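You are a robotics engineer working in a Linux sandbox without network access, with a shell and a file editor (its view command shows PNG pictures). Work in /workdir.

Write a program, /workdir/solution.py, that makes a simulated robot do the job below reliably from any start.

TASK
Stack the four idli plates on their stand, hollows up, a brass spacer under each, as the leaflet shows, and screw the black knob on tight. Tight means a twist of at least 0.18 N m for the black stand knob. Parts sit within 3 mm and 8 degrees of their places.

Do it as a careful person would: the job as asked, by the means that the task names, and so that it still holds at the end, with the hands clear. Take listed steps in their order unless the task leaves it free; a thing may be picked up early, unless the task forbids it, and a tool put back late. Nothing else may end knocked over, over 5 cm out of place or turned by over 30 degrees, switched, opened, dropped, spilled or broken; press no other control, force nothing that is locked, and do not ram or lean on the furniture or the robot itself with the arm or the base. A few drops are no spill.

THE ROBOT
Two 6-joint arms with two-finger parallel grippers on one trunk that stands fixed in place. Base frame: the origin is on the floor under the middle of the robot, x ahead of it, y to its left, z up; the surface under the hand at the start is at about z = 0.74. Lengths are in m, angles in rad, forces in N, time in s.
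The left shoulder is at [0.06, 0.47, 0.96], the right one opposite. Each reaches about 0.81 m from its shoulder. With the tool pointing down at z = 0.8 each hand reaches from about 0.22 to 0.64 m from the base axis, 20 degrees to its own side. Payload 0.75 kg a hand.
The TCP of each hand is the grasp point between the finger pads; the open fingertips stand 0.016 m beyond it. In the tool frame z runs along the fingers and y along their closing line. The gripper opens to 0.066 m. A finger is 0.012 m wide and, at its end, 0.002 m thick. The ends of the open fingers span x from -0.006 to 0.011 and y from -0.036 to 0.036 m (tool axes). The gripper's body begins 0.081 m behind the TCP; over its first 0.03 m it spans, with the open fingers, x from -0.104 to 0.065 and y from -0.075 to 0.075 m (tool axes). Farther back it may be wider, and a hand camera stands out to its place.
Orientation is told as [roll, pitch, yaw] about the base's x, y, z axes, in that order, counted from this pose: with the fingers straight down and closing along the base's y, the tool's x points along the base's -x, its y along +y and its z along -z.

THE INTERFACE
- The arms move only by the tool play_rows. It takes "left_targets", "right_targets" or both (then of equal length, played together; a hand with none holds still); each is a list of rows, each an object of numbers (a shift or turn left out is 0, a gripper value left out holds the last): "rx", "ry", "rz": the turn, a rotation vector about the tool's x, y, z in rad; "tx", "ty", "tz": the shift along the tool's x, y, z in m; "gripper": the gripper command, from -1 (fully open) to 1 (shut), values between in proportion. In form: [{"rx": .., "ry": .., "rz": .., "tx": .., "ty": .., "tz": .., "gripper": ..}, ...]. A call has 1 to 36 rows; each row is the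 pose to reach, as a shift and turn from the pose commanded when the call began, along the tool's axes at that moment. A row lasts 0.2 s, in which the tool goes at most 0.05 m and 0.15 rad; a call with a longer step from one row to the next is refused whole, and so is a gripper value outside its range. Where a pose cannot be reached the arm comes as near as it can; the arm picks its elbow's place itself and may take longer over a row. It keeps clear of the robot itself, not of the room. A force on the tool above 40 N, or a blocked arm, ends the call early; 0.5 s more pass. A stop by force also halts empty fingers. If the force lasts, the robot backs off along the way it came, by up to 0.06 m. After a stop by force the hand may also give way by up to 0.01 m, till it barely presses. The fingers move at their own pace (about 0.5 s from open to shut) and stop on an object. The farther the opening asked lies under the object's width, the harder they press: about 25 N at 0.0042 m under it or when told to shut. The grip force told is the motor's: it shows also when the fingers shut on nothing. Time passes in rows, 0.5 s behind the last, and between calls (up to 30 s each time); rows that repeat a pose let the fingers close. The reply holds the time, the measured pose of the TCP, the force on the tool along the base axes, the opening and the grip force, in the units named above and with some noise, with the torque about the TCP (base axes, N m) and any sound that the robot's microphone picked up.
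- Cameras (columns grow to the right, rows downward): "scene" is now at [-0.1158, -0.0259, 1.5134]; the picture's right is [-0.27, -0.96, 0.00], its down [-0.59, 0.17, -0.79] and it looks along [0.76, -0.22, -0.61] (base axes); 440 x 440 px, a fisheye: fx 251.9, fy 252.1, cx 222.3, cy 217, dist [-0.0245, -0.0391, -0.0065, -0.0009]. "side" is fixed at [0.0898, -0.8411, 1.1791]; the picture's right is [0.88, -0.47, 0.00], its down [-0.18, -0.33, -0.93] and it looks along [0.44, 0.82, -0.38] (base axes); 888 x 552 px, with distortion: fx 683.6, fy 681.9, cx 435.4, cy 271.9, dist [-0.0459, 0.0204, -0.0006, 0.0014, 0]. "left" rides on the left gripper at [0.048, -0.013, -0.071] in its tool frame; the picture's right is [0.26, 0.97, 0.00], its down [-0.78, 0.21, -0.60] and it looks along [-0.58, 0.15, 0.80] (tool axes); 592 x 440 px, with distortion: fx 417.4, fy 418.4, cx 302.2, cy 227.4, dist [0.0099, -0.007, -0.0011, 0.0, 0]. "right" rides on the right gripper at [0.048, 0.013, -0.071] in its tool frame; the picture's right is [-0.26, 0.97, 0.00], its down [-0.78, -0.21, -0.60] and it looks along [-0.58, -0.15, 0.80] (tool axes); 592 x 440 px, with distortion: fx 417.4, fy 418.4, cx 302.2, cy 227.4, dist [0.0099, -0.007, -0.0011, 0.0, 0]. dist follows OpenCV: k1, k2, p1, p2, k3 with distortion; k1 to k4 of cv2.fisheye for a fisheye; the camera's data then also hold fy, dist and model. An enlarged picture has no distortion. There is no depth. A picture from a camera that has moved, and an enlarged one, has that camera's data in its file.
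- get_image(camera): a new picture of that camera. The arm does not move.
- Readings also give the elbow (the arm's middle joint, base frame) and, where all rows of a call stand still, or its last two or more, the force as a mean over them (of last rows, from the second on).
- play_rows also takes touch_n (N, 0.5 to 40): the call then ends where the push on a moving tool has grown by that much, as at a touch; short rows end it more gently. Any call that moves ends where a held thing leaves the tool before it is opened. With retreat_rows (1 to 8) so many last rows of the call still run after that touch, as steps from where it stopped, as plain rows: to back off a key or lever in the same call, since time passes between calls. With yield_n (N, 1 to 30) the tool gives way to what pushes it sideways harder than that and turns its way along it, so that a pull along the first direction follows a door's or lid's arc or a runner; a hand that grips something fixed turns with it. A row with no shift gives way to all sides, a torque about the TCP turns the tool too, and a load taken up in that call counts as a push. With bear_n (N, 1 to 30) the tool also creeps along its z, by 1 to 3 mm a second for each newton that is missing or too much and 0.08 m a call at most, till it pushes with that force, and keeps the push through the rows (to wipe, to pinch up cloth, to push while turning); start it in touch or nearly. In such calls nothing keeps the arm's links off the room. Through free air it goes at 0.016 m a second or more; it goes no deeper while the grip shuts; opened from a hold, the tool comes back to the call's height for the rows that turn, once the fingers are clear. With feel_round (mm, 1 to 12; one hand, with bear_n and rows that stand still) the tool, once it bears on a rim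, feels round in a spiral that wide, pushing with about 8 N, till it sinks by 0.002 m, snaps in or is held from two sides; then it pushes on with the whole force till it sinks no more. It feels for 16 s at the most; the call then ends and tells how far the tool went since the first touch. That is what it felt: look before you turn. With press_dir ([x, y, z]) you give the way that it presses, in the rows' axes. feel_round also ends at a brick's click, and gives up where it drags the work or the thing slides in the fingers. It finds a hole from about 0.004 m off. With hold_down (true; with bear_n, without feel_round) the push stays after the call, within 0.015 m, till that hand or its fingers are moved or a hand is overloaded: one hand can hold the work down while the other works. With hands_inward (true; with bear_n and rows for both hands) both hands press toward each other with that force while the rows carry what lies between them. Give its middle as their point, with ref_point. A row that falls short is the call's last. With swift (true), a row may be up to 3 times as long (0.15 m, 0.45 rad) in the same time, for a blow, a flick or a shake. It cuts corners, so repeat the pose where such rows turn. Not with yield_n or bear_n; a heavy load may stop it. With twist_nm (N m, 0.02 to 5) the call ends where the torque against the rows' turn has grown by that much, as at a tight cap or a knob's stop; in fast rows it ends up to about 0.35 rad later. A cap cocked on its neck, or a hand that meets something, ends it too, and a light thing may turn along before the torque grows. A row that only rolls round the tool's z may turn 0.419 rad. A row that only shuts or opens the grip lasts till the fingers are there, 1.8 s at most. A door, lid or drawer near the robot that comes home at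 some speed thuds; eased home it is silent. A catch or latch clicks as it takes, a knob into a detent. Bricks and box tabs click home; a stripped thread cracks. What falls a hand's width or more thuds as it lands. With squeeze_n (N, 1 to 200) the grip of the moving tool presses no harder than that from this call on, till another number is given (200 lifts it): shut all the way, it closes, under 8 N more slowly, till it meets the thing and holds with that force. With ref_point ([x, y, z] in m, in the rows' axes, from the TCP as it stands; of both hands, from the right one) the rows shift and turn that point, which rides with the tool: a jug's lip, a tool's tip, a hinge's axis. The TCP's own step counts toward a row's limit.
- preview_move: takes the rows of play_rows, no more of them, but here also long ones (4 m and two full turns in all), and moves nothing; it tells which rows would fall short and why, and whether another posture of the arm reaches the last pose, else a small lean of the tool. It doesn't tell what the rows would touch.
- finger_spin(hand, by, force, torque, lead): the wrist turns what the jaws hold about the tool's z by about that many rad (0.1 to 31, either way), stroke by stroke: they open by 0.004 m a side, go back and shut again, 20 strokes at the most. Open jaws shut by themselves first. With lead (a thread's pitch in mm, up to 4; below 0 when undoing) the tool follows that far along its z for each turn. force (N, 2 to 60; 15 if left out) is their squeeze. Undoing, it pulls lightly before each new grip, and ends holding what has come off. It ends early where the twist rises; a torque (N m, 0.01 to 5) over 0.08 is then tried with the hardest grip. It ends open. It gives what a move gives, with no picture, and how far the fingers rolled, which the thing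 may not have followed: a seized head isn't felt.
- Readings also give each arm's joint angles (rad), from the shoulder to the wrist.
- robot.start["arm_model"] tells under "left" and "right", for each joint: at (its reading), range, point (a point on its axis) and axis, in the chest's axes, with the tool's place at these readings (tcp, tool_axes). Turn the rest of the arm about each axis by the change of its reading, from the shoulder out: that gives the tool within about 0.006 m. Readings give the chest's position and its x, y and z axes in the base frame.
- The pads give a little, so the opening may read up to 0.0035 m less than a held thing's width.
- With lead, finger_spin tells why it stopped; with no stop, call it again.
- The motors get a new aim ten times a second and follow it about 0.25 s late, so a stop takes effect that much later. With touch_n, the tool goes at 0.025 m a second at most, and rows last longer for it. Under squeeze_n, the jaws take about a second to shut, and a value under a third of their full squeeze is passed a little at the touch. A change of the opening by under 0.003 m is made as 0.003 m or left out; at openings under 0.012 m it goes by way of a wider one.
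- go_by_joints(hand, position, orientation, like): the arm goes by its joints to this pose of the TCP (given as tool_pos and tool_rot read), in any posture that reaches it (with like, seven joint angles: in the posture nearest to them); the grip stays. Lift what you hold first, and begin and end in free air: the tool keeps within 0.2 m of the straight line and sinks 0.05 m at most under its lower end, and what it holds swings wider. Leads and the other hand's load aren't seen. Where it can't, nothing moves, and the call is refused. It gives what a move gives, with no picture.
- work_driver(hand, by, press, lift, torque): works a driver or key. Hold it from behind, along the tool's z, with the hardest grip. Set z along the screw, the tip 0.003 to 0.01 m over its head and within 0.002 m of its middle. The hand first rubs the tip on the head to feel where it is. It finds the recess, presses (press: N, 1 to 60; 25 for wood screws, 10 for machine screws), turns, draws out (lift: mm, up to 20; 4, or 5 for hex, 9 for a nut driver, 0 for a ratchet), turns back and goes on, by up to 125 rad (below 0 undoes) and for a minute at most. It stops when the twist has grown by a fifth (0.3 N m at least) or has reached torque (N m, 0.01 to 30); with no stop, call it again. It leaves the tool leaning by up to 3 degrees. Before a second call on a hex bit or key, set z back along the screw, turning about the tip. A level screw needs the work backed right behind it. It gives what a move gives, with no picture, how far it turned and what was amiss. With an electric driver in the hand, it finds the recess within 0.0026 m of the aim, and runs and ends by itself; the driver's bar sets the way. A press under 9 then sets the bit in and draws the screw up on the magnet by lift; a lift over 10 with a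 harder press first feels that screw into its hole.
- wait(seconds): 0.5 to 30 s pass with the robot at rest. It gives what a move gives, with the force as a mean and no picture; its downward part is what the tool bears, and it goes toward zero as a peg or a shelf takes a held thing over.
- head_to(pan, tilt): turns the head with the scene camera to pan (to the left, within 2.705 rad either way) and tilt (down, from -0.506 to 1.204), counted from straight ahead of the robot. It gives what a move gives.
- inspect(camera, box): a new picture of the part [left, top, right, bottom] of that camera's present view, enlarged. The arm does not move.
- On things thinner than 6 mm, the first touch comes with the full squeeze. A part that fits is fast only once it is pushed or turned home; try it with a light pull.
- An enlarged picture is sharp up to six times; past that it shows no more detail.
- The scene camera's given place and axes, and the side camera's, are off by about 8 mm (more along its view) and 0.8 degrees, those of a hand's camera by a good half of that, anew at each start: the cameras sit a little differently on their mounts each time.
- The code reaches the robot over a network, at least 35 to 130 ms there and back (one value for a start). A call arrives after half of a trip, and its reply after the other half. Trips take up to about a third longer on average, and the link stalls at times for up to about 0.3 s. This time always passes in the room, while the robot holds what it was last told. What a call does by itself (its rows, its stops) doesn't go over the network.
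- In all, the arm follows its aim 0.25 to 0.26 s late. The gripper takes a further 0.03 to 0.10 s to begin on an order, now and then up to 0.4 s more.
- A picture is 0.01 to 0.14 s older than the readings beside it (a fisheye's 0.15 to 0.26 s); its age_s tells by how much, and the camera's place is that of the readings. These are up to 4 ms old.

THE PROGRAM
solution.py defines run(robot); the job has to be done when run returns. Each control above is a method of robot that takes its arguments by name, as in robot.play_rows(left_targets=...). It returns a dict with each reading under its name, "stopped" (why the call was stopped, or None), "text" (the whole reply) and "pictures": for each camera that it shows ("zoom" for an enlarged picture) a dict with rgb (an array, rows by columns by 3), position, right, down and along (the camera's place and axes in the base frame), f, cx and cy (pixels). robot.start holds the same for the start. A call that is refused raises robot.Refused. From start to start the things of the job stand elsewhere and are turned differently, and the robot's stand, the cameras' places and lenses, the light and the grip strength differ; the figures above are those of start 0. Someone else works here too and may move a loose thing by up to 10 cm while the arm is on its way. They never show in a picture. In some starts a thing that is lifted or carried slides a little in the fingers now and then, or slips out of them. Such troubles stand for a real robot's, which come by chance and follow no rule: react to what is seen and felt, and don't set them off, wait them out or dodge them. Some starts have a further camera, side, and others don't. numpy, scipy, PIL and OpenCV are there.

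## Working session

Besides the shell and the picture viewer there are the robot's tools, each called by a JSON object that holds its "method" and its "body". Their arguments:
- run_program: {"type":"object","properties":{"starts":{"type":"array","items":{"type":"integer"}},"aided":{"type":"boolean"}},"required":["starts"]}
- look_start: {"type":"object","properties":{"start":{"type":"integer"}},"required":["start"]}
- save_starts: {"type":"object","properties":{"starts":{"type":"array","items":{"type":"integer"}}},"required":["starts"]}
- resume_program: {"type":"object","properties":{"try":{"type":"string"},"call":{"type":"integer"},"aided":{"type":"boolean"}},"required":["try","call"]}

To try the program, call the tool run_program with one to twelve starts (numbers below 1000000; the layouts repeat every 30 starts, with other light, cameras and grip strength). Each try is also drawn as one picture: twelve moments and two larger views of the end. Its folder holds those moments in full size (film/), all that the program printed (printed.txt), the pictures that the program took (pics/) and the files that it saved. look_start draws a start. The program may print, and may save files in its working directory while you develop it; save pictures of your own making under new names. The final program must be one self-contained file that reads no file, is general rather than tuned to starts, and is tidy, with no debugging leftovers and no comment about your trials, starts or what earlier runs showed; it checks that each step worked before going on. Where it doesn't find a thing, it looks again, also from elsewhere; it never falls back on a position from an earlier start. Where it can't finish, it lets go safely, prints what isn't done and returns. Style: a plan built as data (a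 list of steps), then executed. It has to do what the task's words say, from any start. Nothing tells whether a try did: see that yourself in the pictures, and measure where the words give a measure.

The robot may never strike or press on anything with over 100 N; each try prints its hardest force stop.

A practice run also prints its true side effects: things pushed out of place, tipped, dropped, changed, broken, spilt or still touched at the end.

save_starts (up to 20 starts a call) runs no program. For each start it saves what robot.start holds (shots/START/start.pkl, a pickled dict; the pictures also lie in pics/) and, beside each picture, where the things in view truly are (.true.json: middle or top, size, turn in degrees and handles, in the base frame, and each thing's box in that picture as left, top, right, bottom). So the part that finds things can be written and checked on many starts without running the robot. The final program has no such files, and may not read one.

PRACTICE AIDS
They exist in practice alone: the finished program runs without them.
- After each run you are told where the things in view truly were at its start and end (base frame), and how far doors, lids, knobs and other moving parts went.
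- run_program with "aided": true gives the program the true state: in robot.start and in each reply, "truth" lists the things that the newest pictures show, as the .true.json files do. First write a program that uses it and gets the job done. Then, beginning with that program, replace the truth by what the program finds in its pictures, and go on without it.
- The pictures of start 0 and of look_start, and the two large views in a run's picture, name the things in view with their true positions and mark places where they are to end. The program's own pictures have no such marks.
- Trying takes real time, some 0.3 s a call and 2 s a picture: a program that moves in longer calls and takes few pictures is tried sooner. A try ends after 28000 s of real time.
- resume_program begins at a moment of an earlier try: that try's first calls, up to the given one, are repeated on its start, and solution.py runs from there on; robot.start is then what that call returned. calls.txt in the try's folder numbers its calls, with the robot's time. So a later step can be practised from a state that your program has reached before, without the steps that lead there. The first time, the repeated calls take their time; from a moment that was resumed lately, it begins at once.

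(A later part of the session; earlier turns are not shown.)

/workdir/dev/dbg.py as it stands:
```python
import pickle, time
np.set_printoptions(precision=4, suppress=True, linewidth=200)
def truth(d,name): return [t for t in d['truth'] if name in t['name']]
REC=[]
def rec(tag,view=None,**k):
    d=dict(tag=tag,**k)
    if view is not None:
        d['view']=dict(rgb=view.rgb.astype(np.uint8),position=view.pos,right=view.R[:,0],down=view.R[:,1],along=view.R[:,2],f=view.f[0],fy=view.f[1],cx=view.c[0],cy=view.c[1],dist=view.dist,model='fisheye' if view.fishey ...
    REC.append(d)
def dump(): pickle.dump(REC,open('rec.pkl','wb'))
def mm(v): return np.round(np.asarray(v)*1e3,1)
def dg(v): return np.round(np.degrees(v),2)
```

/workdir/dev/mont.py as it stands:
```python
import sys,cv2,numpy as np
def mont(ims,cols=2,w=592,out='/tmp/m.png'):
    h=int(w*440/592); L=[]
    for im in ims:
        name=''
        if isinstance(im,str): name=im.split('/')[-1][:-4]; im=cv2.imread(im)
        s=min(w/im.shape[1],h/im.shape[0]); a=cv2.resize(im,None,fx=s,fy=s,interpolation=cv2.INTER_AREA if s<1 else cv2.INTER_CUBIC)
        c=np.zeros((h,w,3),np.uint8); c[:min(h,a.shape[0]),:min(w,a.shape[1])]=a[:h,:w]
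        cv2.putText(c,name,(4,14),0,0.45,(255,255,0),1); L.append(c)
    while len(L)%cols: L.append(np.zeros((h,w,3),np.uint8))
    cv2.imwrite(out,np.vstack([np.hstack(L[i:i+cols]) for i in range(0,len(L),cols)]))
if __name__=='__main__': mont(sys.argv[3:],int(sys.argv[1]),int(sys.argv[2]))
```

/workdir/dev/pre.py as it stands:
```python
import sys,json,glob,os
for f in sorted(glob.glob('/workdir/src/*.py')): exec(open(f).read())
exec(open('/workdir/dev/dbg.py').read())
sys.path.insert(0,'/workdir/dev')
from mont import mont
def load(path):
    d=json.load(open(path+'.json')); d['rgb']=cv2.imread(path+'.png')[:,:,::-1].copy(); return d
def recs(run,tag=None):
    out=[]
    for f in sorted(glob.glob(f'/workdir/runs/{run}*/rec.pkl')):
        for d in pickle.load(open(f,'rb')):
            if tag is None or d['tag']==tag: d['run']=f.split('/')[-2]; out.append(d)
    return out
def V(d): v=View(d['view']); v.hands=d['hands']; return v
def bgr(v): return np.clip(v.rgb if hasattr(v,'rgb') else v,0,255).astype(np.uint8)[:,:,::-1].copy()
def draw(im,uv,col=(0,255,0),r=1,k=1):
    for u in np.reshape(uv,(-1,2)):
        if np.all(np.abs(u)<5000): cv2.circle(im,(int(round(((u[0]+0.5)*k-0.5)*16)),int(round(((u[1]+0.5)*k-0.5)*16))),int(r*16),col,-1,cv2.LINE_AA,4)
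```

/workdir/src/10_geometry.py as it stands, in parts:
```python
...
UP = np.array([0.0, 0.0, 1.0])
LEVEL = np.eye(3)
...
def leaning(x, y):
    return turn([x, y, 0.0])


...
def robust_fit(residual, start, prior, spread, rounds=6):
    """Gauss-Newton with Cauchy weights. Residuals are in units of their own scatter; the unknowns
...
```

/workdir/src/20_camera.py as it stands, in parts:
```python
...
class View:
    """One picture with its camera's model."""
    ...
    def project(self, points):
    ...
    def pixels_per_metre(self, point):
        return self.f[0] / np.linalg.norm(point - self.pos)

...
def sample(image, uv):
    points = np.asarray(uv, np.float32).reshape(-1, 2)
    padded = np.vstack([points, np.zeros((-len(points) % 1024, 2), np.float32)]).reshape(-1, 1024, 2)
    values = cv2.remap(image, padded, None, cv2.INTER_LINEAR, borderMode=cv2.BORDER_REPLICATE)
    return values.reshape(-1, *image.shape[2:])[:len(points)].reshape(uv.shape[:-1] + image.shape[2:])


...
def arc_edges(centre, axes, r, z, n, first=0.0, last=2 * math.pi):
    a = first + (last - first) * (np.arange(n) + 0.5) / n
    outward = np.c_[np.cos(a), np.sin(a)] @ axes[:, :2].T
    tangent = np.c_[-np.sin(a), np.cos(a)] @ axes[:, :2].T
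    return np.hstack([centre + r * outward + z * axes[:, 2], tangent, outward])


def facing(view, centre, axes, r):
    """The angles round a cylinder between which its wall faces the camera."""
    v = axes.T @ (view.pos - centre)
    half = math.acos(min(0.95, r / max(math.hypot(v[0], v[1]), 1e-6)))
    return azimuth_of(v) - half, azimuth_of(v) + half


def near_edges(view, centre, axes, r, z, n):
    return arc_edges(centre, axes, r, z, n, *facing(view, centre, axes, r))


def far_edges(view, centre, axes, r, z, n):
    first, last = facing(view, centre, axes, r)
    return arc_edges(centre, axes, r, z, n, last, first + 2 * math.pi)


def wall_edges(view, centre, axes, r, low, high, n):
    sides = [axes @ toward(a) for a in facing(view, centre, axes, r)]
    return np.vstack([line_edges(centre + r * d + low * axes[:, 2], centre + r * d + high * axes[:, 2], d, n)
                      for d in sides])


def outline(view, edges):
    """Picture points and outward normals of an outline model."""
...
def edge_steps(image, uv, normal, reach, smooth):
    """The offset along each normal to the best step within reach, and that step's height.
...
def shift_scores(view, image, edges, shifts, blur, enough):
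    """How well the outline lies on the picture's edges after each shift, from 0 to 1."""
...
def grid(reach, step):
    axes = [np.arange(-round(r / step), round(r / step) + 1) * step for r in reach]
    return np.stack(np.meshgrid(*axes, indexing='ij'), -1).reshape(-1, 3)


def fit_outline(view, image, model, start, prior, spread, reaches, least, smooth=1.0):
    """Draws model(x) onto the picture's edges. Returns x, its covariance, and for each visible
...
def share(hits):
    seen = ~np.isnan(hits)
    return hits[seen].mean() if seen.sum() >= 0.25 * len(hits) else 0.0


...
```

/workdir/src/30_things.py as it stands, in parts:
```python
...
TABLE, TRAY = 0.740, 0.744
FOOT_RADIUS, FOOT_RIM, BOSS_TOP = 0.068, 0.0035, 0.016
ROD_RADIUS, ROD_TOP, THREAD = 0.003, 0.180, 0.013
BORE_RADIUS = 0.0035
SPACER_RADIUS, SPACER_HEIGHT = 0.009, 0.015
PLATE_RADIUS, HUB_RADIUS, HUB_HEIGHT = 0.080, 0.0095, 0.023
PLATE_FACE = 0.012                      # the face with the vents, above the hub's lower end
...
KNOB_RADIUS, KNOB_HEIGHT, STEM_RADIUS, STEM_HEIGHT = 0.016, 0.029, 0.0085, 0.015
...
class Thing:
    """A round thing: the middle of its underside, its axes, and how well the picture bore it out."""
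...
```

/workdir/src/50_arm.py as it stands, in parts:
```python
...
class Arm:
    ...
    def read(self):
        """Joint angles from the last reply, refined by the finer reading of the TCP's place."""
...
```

View /tmp/m.png

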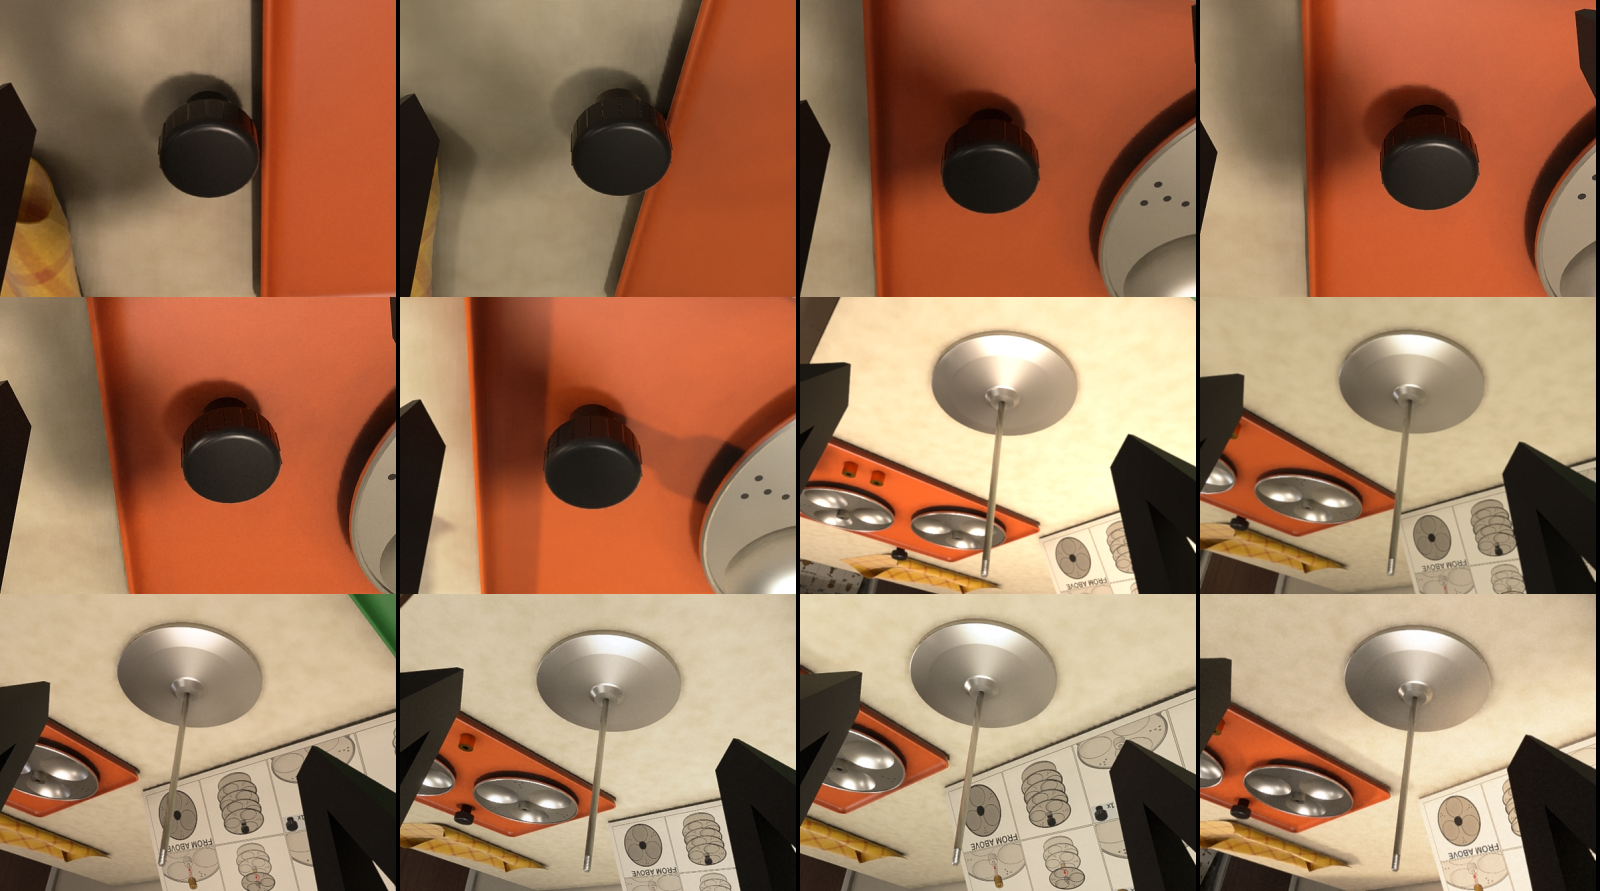

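View /tmp/m2.png

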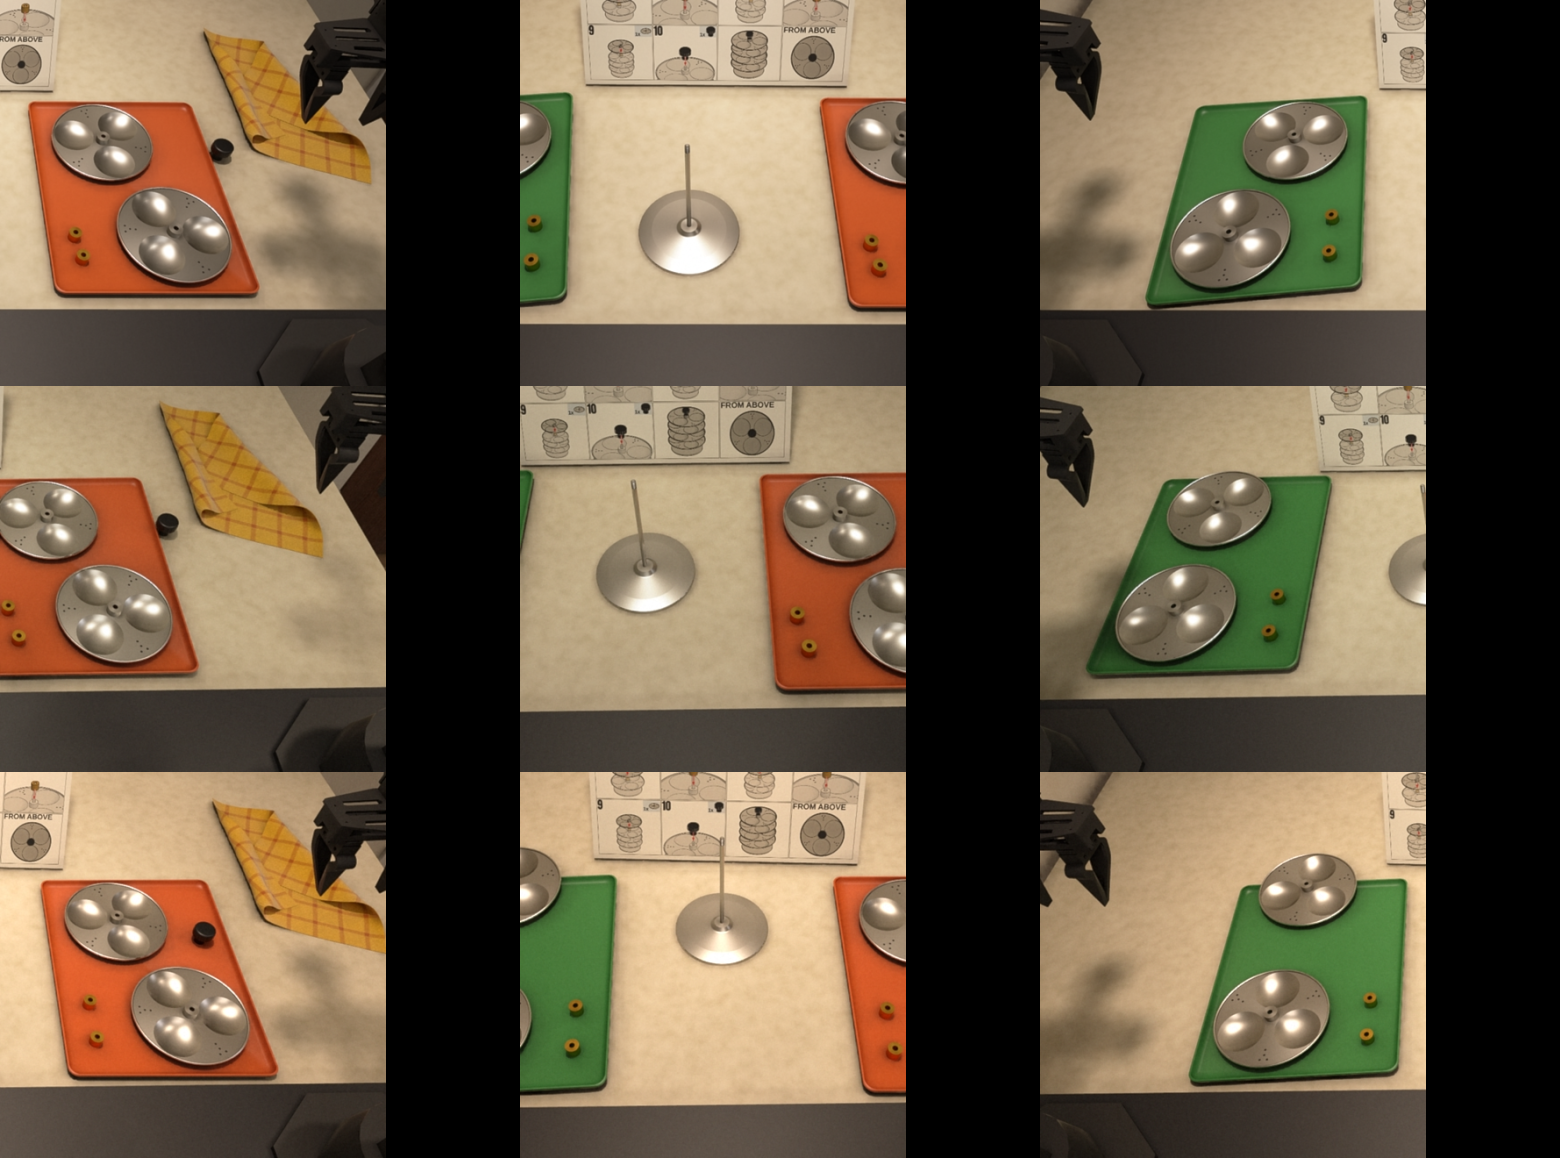

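```bash
cd /workdir; cat >> src/30_things.py <<'E'
def spacer_edges(view, base, axes):
    return np.vstack([arc_edges(base, axes, SPACER_RADIUS, SPACER_HEIGHT, 48),
                      arc_edges(base, axes, BORE_RADIUS, SPACER_HEIGHT, 24),
                      wall_edges(view, base, axes, SPACER_RADIUS, 0.001, SPACER_HEIGHT - 0.001, 5),
                      near_edges(view, base, axes, SPACER_RADIUS, 0, 10)])


def knob_edges(view, base, axes):
    first, last = facing(view, base, axes, KNOB_RADIUS)
    return np.vstack([far_edges(view, base, axes, KNOB_CROWN[0], KNOB_CROWN[1], 40),
                      wall_edges(view, base, axes, KNOB_RADIUS, STEM_HEIGHT, KNOB_HEIGHT - 0.004, 8),
                      arc_edges(base, axes, KNOB_RADIUS, STEM_HEIGHT, 10, first, first + 0.9),
                      arc_edges(base, axes, KNOB_RADIUS, STEM_HEIGHT, 10, last - 0.9, last)])


def foot_edges(view, base, axes):
    return np.vstack([far_edges(view, base, axes, FOOT_RADIUS, FOOT_RIM, 50),
                      near_edges(view, base, axes, FOOT_RADIUS, 0, 40)])


def find_outline(view, kind, near, reach, axes=LEVEL, lean=0.003):
    """The spacer, knob or foot within reach (along x, y and z) of a guessed place."""
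    edges, image, size, least = {'spacer': (spacer_edges, view.tones, SPACER_RADIUS, 0.04),
                                 'knob': (knob_edges, view.grey, KNOB_RADIUS, 0.06),
                                 'foot': (foot_edges, view.tones, FOOT_RADIUS, 0.03)}[kind]
    scale = view.pixels_per_metre(near)
    step = max(size / 16, max(reach) / 50, np.prod(reach) ** (1 / 3) / 12)
    blur = max(1.0, 0.7 * step * scale)
    shifts = grid(reach, step)
    start = near + shifts[shift_scores(view, image, edges(view, near, axes)[::2], shifts, blur, 4 * least).argmax()]
    x, cov, hits = fit_outline(view, image, lambda x: edges(view, x[:3], leaning(*x[3:]) @ axes), np.r_[start, 0, 0],
                               np.r_[near, 0, 0], np.r_[np.maximum(reach, 2e-4), lean, lean],
                               (2 * blur + 2, blur + 2, 3, 2), least)
    thing = Thing(kind, x[:3], leaning(*x[3:]) @ axes, share(hits))
    thing.hits = hits
    return thing


E
sed -i 's/^KNOB_RADIUS, KNOB_HEIGHT, STEM_RADIUS, STEM_HEIGHT = .*/&\nKNOB_CROWN = (0.0145, 0.0282)            # radius and height of the rounded edge as it shows from above/' src/30_things.py
cat > /tmp/a.py <<'E'
exec(open('/workdir/dev/pre.py').read())
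ims=[]
for kind,tag,ed in (('spacer','spacer',spacer_edges),('knob','knob',knob_edges),('foot','stand',foot_edges)):
    for i,d in enumerate(recs('00[78]',tag)[1::2]):
        v=V(d); t=time.time(); th=find_outline(v,kind,d['near']+[0.004,0.005,0],[0.03,0.03,0]); dt=time.time()-t
        t2=find_outline(v,kind,th.base,[0.004,0.004,0.004])
        print(kind,d['run'][4:],mm(th.base-d['near']),round(th.quality,2),mm(t2.base-th.base),round(t2.quality,2),round(dt,2))
        if i in (2,3,6,7):
            im=bgr(v); uv=v.project(ed(v,t2.base,t2.axes)[:,:3]); draw(im,uv[t2.hits==1]); draw(im,uv[t2.hits!=1],(0,0,255))
            c=uv.mean(0).astype(int); h=int(np.ptp(uv[:,0])*0.6); ims.append(im[max(0,c[1]-h*3//4):c[1]+h*3//4,max(0,c[0]-h):c[0]+h])
mont(ims,4,400)
E
python3 /tmp/a.py
```

```text
spacer start0 [ -3.3 -10.7  -0.5] 0.99 [ 0.2 -0.1 -0.2] 0.99 0.13
spacer start0 [ 5.4  3.1 -0.6] 0.99 [ 0.2  0.1 -0.2] 0.99 0.11
spacer start1 [3.  4.9 0.4] 0.96 [-0.1  0.1  0.1] 0.96 0.11
spacer start1 [-3.6  2.9 -0.1] 0.97 [ 0.   0.  -0.1] 0.97 0.11
spacer start3 [4.2 7.3 0.4] 0.95 [-0.1  0.1  0.2] 0.93 0.12
spacer start3 [-5.7  3.6 -0.2] 0.99 [ 0.   0.  -0.1] 0.99 0.11
spacer start5 [-4.  -3.9 -1.1] 0.99 [ 0.3 -0.3 -0.4] 0.98 0.11
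spacer start5 [ 6.8 -1.8 -0. ] 0.98 [-0. -0.  0.] 0.98 0.1
spacer start6 [ 8.3  2.6 -0. ] 0.99 [ 0. -0. -0.] 0.99 0.1
spacer start6 [-1.4 10.3  0. ] 0.99 [-0. -0.  0.] 0.99 0.12
spacer start7 [-9.2 -6.  -0.6] 0.98 [ 0.1 -0.1 -0.2] 0.97 0.11
spacer start7 [-2.   7.9 -0.2] 0.99 [ 0.1  0.  -0.1] 0.99 0.1
spacer start8 [ 7.5  9.7 -0.5] 0.99 [ 0.2 -0.1 -0.2] 0.98 0.11
spacer start8 [ 5.6 -1.5  0.3] 0.97 [-0.1 -0.1  0.1] 0.98 0.11
knob start0 [ 6.4  5.  -0.4] 0.75 [ 0.4  0.  -0.3] 0.74 0.03
knob start1 [-2.3  3.4 -0.1] 0.54 [ 0.2  0.  -0.2] 0.53 0.03
knob start3 [-3.7  4.3 -0.7] 0.59 [-1.2 -0.1  1.2] 0.45 0.04
knob start5 [ 4.9 -3.  -0.4] 0.67 [ 0.3  0.  -0.3] 0.66 0.03
knob start6 [ 2.   8.9 -0.3] 0.59 [ 0.1  0.  -0.1] 0.59 0.03
knob start7 [ 1.3 10.3  0.2] 0.55 [-0.5 -0.1  0.5] 0.57 0.03
knob start8 [ 5.2 -2.2 -0.7] 0.68 [ 0.7  0.1 -0.6] 0.64 0.03
foot start0 [-6.2 -9.2 -0.5] 0.97 [ 0.3 -0.3 -0.4] 0.97 0.03
foot start0 [ 3.7  2.5 -0.7] 0.97 [ 0.5  0.5 -0.7] 0.96 0.03
foot start1 [7.7 3.5 1.1] 0.98 [-0.9  1.   1.2] 0.94 0.03
foot start1 [-6.3  1.6 -0.6] 0.96 [ 0.3  0.5 -0.5] 0.96 0.03
foot start3 [9.  8.8 0.7] 0.97 [-0.5  0.4  0.6] 0.96 0.03
foot start3 [-6.8  2.  -0.5] 0.96 [ 0.2  0.3 -0.4] 0.97 0.02
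foot start5 [-6.4 -5.  -1. ] 0.93 [ 0.7 -0.7 -0.9] 0.96 0.03
foot start5 [ 7.9 -3.3  0. ] 0.94 [-0. -0.  0.] 0.94 0.03
foot start6 [ 8.8  3.6 -0.1] 0.98 [ 0.1 -0.1 -0.1] 0.98 0.03
foot start6 [-3.7 10.8  0.8] 0.96 [-0.5 -0.5  0.6] 0.96 0.03
foot start7 [-12.4  -6.9  -0.2] 0.94 [ 0.1 -0.2 -0.2] 0.94 0.03
foot start7 [-6.5  8.8 -1.1] 0.93 [ 0.9  0.7 -1.1] 0.97 0.03
foot start8 [13.  13.  -0.3] 0.92 [ 0.2 -0.2 -0.3] 0.91 0.02
foot start8 [ 6.1 -3.3  0.3] 0.99 [-0.2 -0.2  0.2] 0.98 0.02
```

View /tmp/m.png

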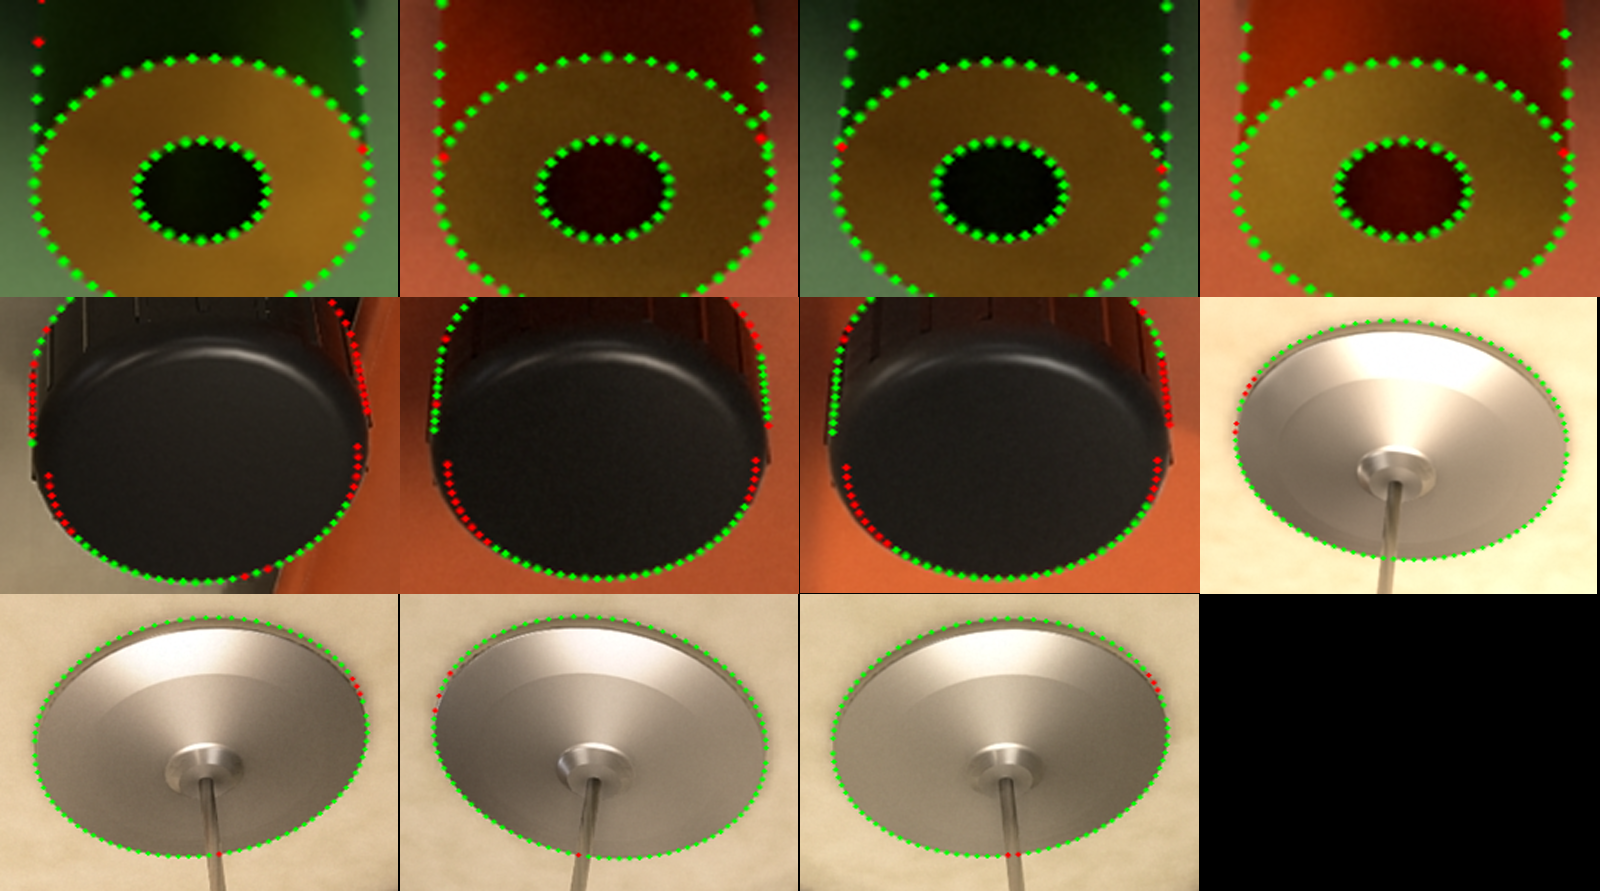

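```bash
cd /workdir; sed -i 's/^KNOB_CROWN = (0.0145, 0.0282)/KNOB_CROWN = (0.0159, 0.0267)/' src/30_things.py
cat > src/40_survey.py <<'E'
# ---------------------------------------------------------------- the table from the head camera

NEAR, FAR, WIDE = 0.16, 0.82, 0.76       # the part of the table that is surveyed
CELL = 0.00125


def mosaic(views):
    """Pictures from one place, joined into one whose pixels are equal squares of the table top."""
    eye = views[0].pos
    x, y = np.meshgrid(np.arange(FAR, NEAR, -CELL), np.arange(WIDE, -WIDE, -CELL), indexing='ij')
    points = np.stack([x, y, np.full_like(x, TABLE)], -1)
    total, weights = np.zeros(points.shape), np.full(x.shape, 1e-6)
    for view in views:
        uv = view.project(points)
        weight = np.clip(np.minimum(uv, [view.w - 1, view.h - 1] - uv).min(2), 0, 20) * view.f[0] ** 4 * 1e-11
        total += weight[..., None] * sample(view.rgb, uv)
        weights += weight
    top = View(dict(rgb=total / weights[..., None], position=eye, right=[0, -1, 0], down=[-1, 0, 0], along=-UP,
                    f=(eye[2] - TABLE) / CELL, cx=(WIDE - eye[1]) / CELL, cy=(FAR - eye[0]) / CELL))
    top.points = points
    return top


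def ring_mean(image, inner, outer):
    n = int(outer / CELL) + 1
    r = CELL * np.hypot(*np.mgrid[-n:n + 1, -n:n + 1])
    kernel = np.float32((r >= inner) & (r <= outer))
    return cv2.filter2D(image, -1, kernel / kernel.sum())


def best_places(points, scores, least, apart, count):
    places = []
    while len(places) < count and scores.max() > least:
        places.append(points[scores.argmax()])
        scores = np.where(np.linalg.norm(points - places[-1], axis=1) < apart, least, scores)
    return places


def likely_places(top, kind, floor=TRAY):
    """Where things of a kind may stand, the likeliest first."""
    if kind in ('plate', 'foot'):
        radius, rim = (PLATE_RADIUS, PLATE_FACE + 0.002) if kind == 'plate' else (FOOT_RADIUS, FOOT_RIM)
        middle = np.array([(NEAR + FAR) / 2, 0, floor])
        shifts = grid([(FAR - NEAR) / 2, WIDE, 0], 0.005)
        scores = shift_scores(top, top.tones, arc_edges(middle, LEVEL, radius, rim, 36), shifts, 2.5, 0.1)
        return best_places(middle + shifts, scores, 0.2, 0.05, 6)
    if kind == 'spacer':
        red, green, blue = np.moveaxis(top.tones, 2, 0)
        yellow = np.minimum(green - blue, 0.25 + 2 * (red - green)) - 1.5 * np.maximum(red - green - 0.3, 0)
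        scores = np.minimum(ring_mean(yellow, 0.005, 0.008) - ring_mean(yellow, 0.012, 0.016),
                            ring_mean(top.grey, 0.005, 0.008) - ring_mean(top.grey, 0, 0.0025))
        height, least = SPACER_HEIGHT, 0.08
    else:
        brightest = top.tones.max(2)
        scores = np.minimum(ring_mean(brightest, 0.024, 0.032) - ring_mean(brightest, 0, 0.012),
                            ring_mean(np.float32(brightest > ring_mean(brightest, 0, 0.06) - 0.3), 0.026, 0.034))
        height, least = KNOB_HEIGHT - 0.007, 0.3
    points = top.points.reshape(-1, 3)
    points = top.pos + (points - top.pos) * (top.pos[2] - floor - height) / (top.pos[2] - TABLE) - height * UP
    return best_places(points, scores.ravel(), least, 0.015, 6)


def free_room(top, foot):
    """For each pixel of the table, how far the bare table top reaches round it; the stand counts as bare."""
    tones = cv2.GaussianBlur(top.tones, (0, 0), 1.0)
    distance = np.linalg.norm(top.points[..., :2] - foot[:2], axis=2)
    change = tones - np.median(tones[(distance > 0.085) & (distance < 0.11) & (top.points[..., 0] < foot[0] + 0.03)], 0)
    light = change.mean(2)
    bare = np.uint8((np.abs(change - light[..., None]).max(2) < 0.12) & (np.abs(light) < 0.4))
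    bare[distance < FOOT_RADIUS + 0.006] = 1
    ends = top.project(np.array([foot, foot + ROD_TOP * UP])).round().astype(int).tolist()
    cv2.line(bare, *map(tuple, ends), 1, int(0.02 / CELL))
    bare = cv2.morphologyEx(bare, cv2.MORPH_CLOSE, np.ones((3, 3), np.uint8))
    return CELL * cv2.distanceTransform(np.pad(bare, 1), cv2.DIST_L2, cv2.DIST_MASK_PRECISE)[1:-1, 1:-1]


E
cat > /tmp/a.py <<'E'
exec(open('/workdir/dev/pre.py').read())
S=recs('00[78]','survey'); F=recs('00[78]','full'); T=recs('00[78]','truth')[1::2]; ims=[]
for i in range(len(F)):
    t=time.time(); top=mosaic([V(d) for d in S[3*i:3*i+3]]+[V(F[i])]); im=bgr(top); out=F[i]['run']
    for kind,col in (('plate',(255,0,0)),('foot',(0,255,255)),('spacer',(255,255,255)),('knob',(0,0,255))):
        P=likely_places(top,kind,TABLE if kind=='foot' else TRAY); tr=np.array([t['centre'][:2] for t in T[i]['T'] if kind in t['name']])
        out+=f' {kind} '+str([int(np.linalg.norm(tr-p[:2],axis=1).min()*1e3) for p in P]); draw(im,top.project(np.array(P)),col,4)
        if kind=='foot': room=free_room(top,P[0]); im[room>0.075]//=2; im[(room>0)&(room<0.002)]=(255,0,255)
    print(out,round(time.time()-t,1)); ims.append(im)
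cv2.imwrite('/tmp/m.png',cv2.resize(np.vstack([np.hstack(ims[i:i+2]) for i in (0,2,4)]),None,fx=0.6,fy=0.6,interpolation=cv2.INTER_AREA))
for d in recs('00[78]','knob')[1::2]:
    v=V(d); th=find_outline(v,'knob',d['near']+[0.004,0.005,0],[0.03,0.03,0]); t2=find_outline(v,'knob',th.base,[0.004,0.004,0.004]); print(mm(t2.base-d['near']),round(t2.quality,2))
E
python3 /tmp/a.py
```

```text
007_start0 plate [29, 17, 28, 22, 60, 109] foot [23, 303, 321, 438, 345, 418] spacer [24, 25, 19, 19, 74, 186] knob [26, 18, 1053, 226, 1141, 233] 1.3
008_start1 plate [16, 19, 19, 22, 270, 349] foot [24, 361, 407, 326, 385, 326] spacer [21, 22, 18, 18, 192, 208] knob [20, 567, 258, 30, 23, 1239] 1.3
008_start3 plate [18, 27, 21, 27, 36, 57] foot [26, 362, 338, 277, 388, 320] spacer [22, 20, 23, 22, 188, 61] knob [576, 35, 571, 16, 1064, 1130] 1.3
008_start5 plate [2, 8, 2, 8, 91, 258] foot [7, 265, 439, 341, 377, 277] spacer [3, 2, 9, 8, 215, 197] knob [1159, 8, 511, 10, 22, 1067] 1.2
008_start6 plate [5, 13, 10, 7, 57, 53] foot [4, 382, 268, 360, 357, 327] spacer [6, 7, 2, 3, 156, 183] knob [1090, 15, 12, 277, 989, 283] 1.2
008_start7 plate [11, 10, 2, 5, 50, 67] foot [6, 435, 226, 402, 296, 364] spacer [9, 8, 1, 1, 65, 58] knob [277, 473, 4, 19, 191, 1079] 1.2
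008_start8 plate [8, 7, 6, 10, 56, 44] foot [11, 381, 277, 432, 260, 395] spacer [6, 7, 7, 7, 581, 61] knob [15, 408, 550, 4, 269, 1082] 1.2
[ 7.9  5.1 -1.8] 0.83
[-4.3  4.3  2.1] 0.5
[-2.5  4.8 -2.2] 0.78
[ 6.5 -3.  -1.9] 0.86
[ 3.3  9.2 -1.7] 0.79
[ 2.  10.4 -0.6] 0.78
[ 6.6 -2.2 -1.9] 0.8
```

View /tmp/m.png

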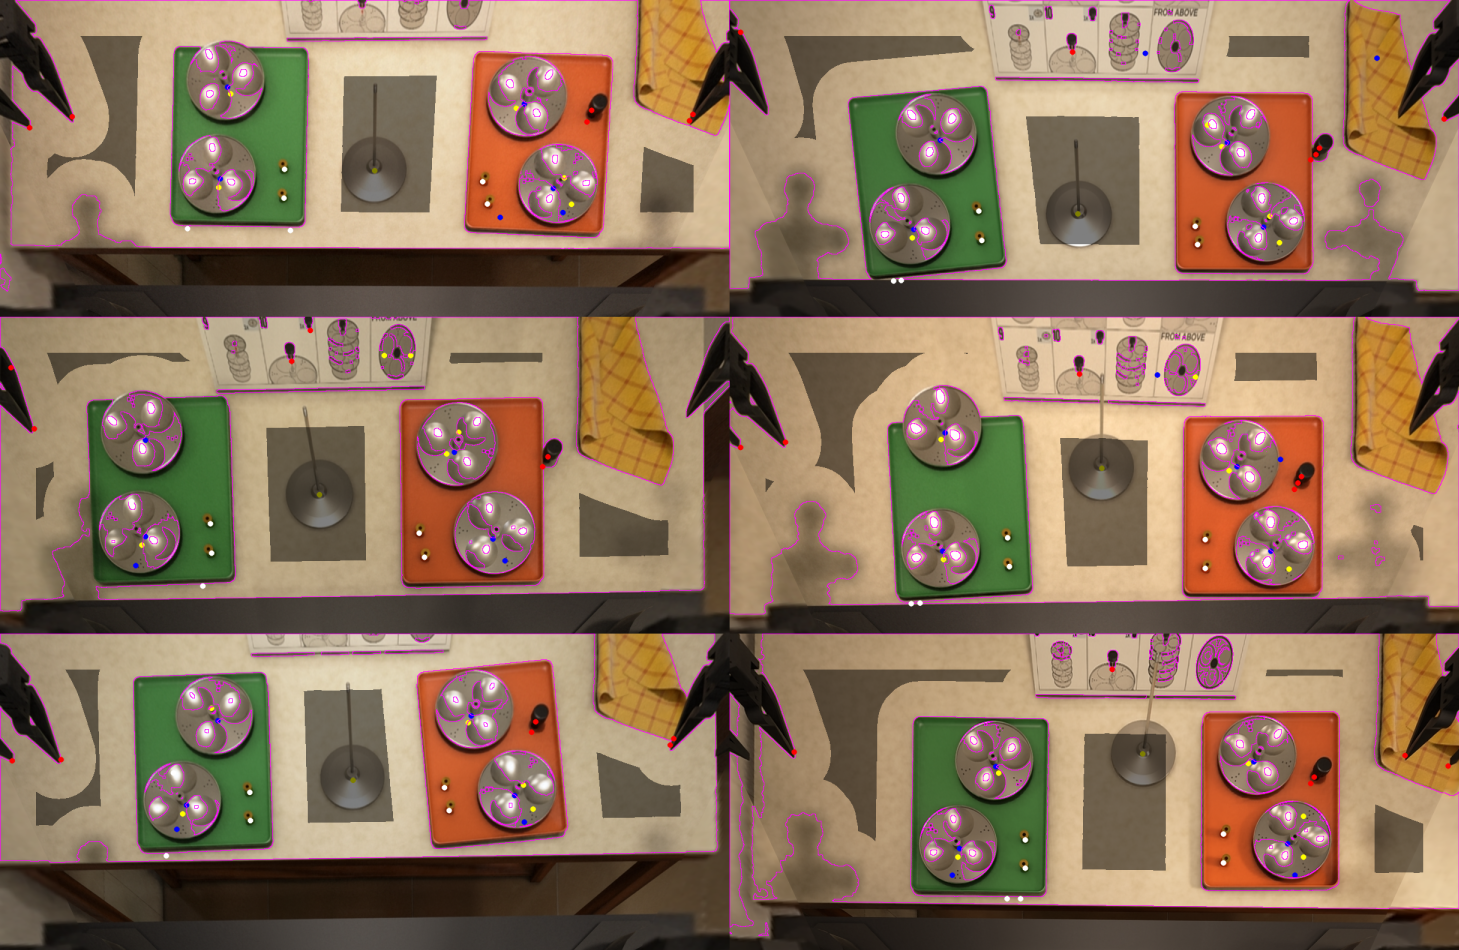

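```bash
cd /workdir; python3 - <<'E'
s=open('src/40_survey.py').read()
a=s.index("        brightest = top.tones.max(2)"); b=s.index("    points = top.points.reshape")
s=s[:a]+'''        brightest = top.tones.max(2)
        dark = np.clip((np.median(brightest) - 0.45 - brightest) / 0.2, 0, 1)
        scores = ring_mean(dark, 0, 0.015) - 2 * ring_mean(dark, 0.027, 0.035)
        height, least = KNOB_HEIGHT - 0.009, 0.3
'''+s[b:]
s=s.replace("least, 0.015, 6)","least, 0.017 if kind == 'spacer' else 0.04, 6)")
open('src/40_survey.py','w').write(s)
E
cat > /tmp/a.py <<'E'
exec(open('/workdir/dev/pre.py').read())
S=recs('00[78]','survey'); F=recs('00[78]','full'); T=recs('00[78]','truth')[1::2]; ims=[]
for i in range(len(F)):
    top=mosaic([V(d) for d in S[3*i:3*i+3]]+[V(F[i])]); kind='knob'
    P=likely_places(top,kind); tr=np.array([t['centre'][:2] for t in T[i]['T'] if kind in t['name']])
    print([(int(np.linalg.norm(tr-p[:2],axis=1).min()*1e3),round(find_outline(top,'knob',p,[0.01,0.01,0]).quality,2)) for p in P])
D=recs('00[78]','knob')[1::2]; Vs=[V(d) for d in D]
def ed(view,base,k):
    R,zb,rc,zc,rs,rb=k; axes=LEVEL
    first,last=facing(view,base,axes,R); mid=(first+last)/2
    return np.vstack([far_edges(view,base,axes,rc,zc,40),wall_edges(view,base,axes,R,0.016,0.025,6),arc_edges(base,axes,rb,zb,10,first+0.1,first+0.9),arc_edges(base,axes,rb,zb,10,last-0.9,last-0.1),arc_edges(base,axes,rs,0,10,mid-0.9,mid+0.9)])
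B=[find_outline(v,'knob',d['near'],[0.03,0.03,0]).base[:2] for v,d in zip(Vs,D)]
x=np.r_[0.016,0.015,0.0159,0.0267,0.0085,0.016,np.ravel(B)]
for reach in (8,5,3,3):
    tg=[]
    for i,v in enumerate(Vs):
        e=ed(v,np.r_[x[6+2*i:8+2*i],D[i]['near'][2]],x[:6]); uv,n=outline(v,e); o,h=edge_steps(v.grey,uv,n,reach,1.0); tg.append((uv+o[:,None]*n,n,h>0.05))
    def res(x): return np.concatenate([((v.project(ed(v,np.r_[x[6+2*i:8+2*i],D[i]['near'][2]],x[:6])[:,:3])-tg[i][0])*tg[i][1]).sum(1)[tg[i][2]]/0.5 for i,v in enumerate(Vs)])
    x,cov,r=robust_fit(res,x,x,np.full(len(x),0.002),4); print(np.round(x[:6]*1e3,2),np.median(abs(r)))
for i,v in enumerate(Vs[:6]):
    im=np.uint8(255*(bgr(v)/255.)**0.5); uv=v.project(ed(v,np.r_[x[6+2*i:8+2*i],D[i]['near'][2]],x[:6])[:,:3]); draw(im,uv,r=0.7)
    c=(uv.max(0)+uv.min(0)).astype(int)//2; ims.append(im[c[1]-95:c[1]+95,c[0]-120:c[0]+120])
mont(ims,3,480)
E
python3 /tmp/a.py
```

```text
[(21, np.float64(0.97)), (326, 0.0), (228, np.float64(0.39)), (1052, np.float64(0.25)), (621, np.float64(0.25)), (638, np.float64(0.25))]
[(21, np.float64(0.78)), (270, np.float64(0.61)), (568, np.float64(0.22)), (1241, 0.0), (1157, np.float64(0.32)), (195, np.float64(0.36))]
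[(27, np.float64(0.99)), (575, np.float64(0.26)), (573, np.float64(0.46)), (707, np.float64(0.25)), (696, np.float64(0.22)), (920, np.float64(0.17))]
[(8, np.float64(0.99)), (1161, 0.0), (510, np.float64(0.21)), (1069, np.float64(0.39)), (256, np.float64(0.3)), (619, np.float64(0.21))]
[(7, np.float64(0.8)), (1094, np.float64(0.73)), (991, np.float64(0.38)), (1189, np.float64(0.63)), (1142, np.float64(0.32)), (282, np.float64(0.36))]
[(6, np.float64(0.95)), (279, 0.0), (472, np.float64(0.28)), (1192, np.float64(0.8)), (1078, np.float64(0.32)), (190, np.float64(0.28))]
[(9, np.float64(0.99)), (551, np.float64(0.22)), (408, 0.0), (1080, np.float64(0.33)), (265, np.float64(0.5)), (227, np.float64(0.26))]
[16.26 15.78 15.51 27.37  8.94 15.83] 0.5376155658246811
[16.32 15.67 15.54 27.22  9.06 15.86] 0.48715375313094134
[16.33 15.67 15.51 27.25  9.06 15.87] 0.4497894765031711
[16.33 15.67 15.51 27.25  9.06 15.87] 0.4456689597294301
```

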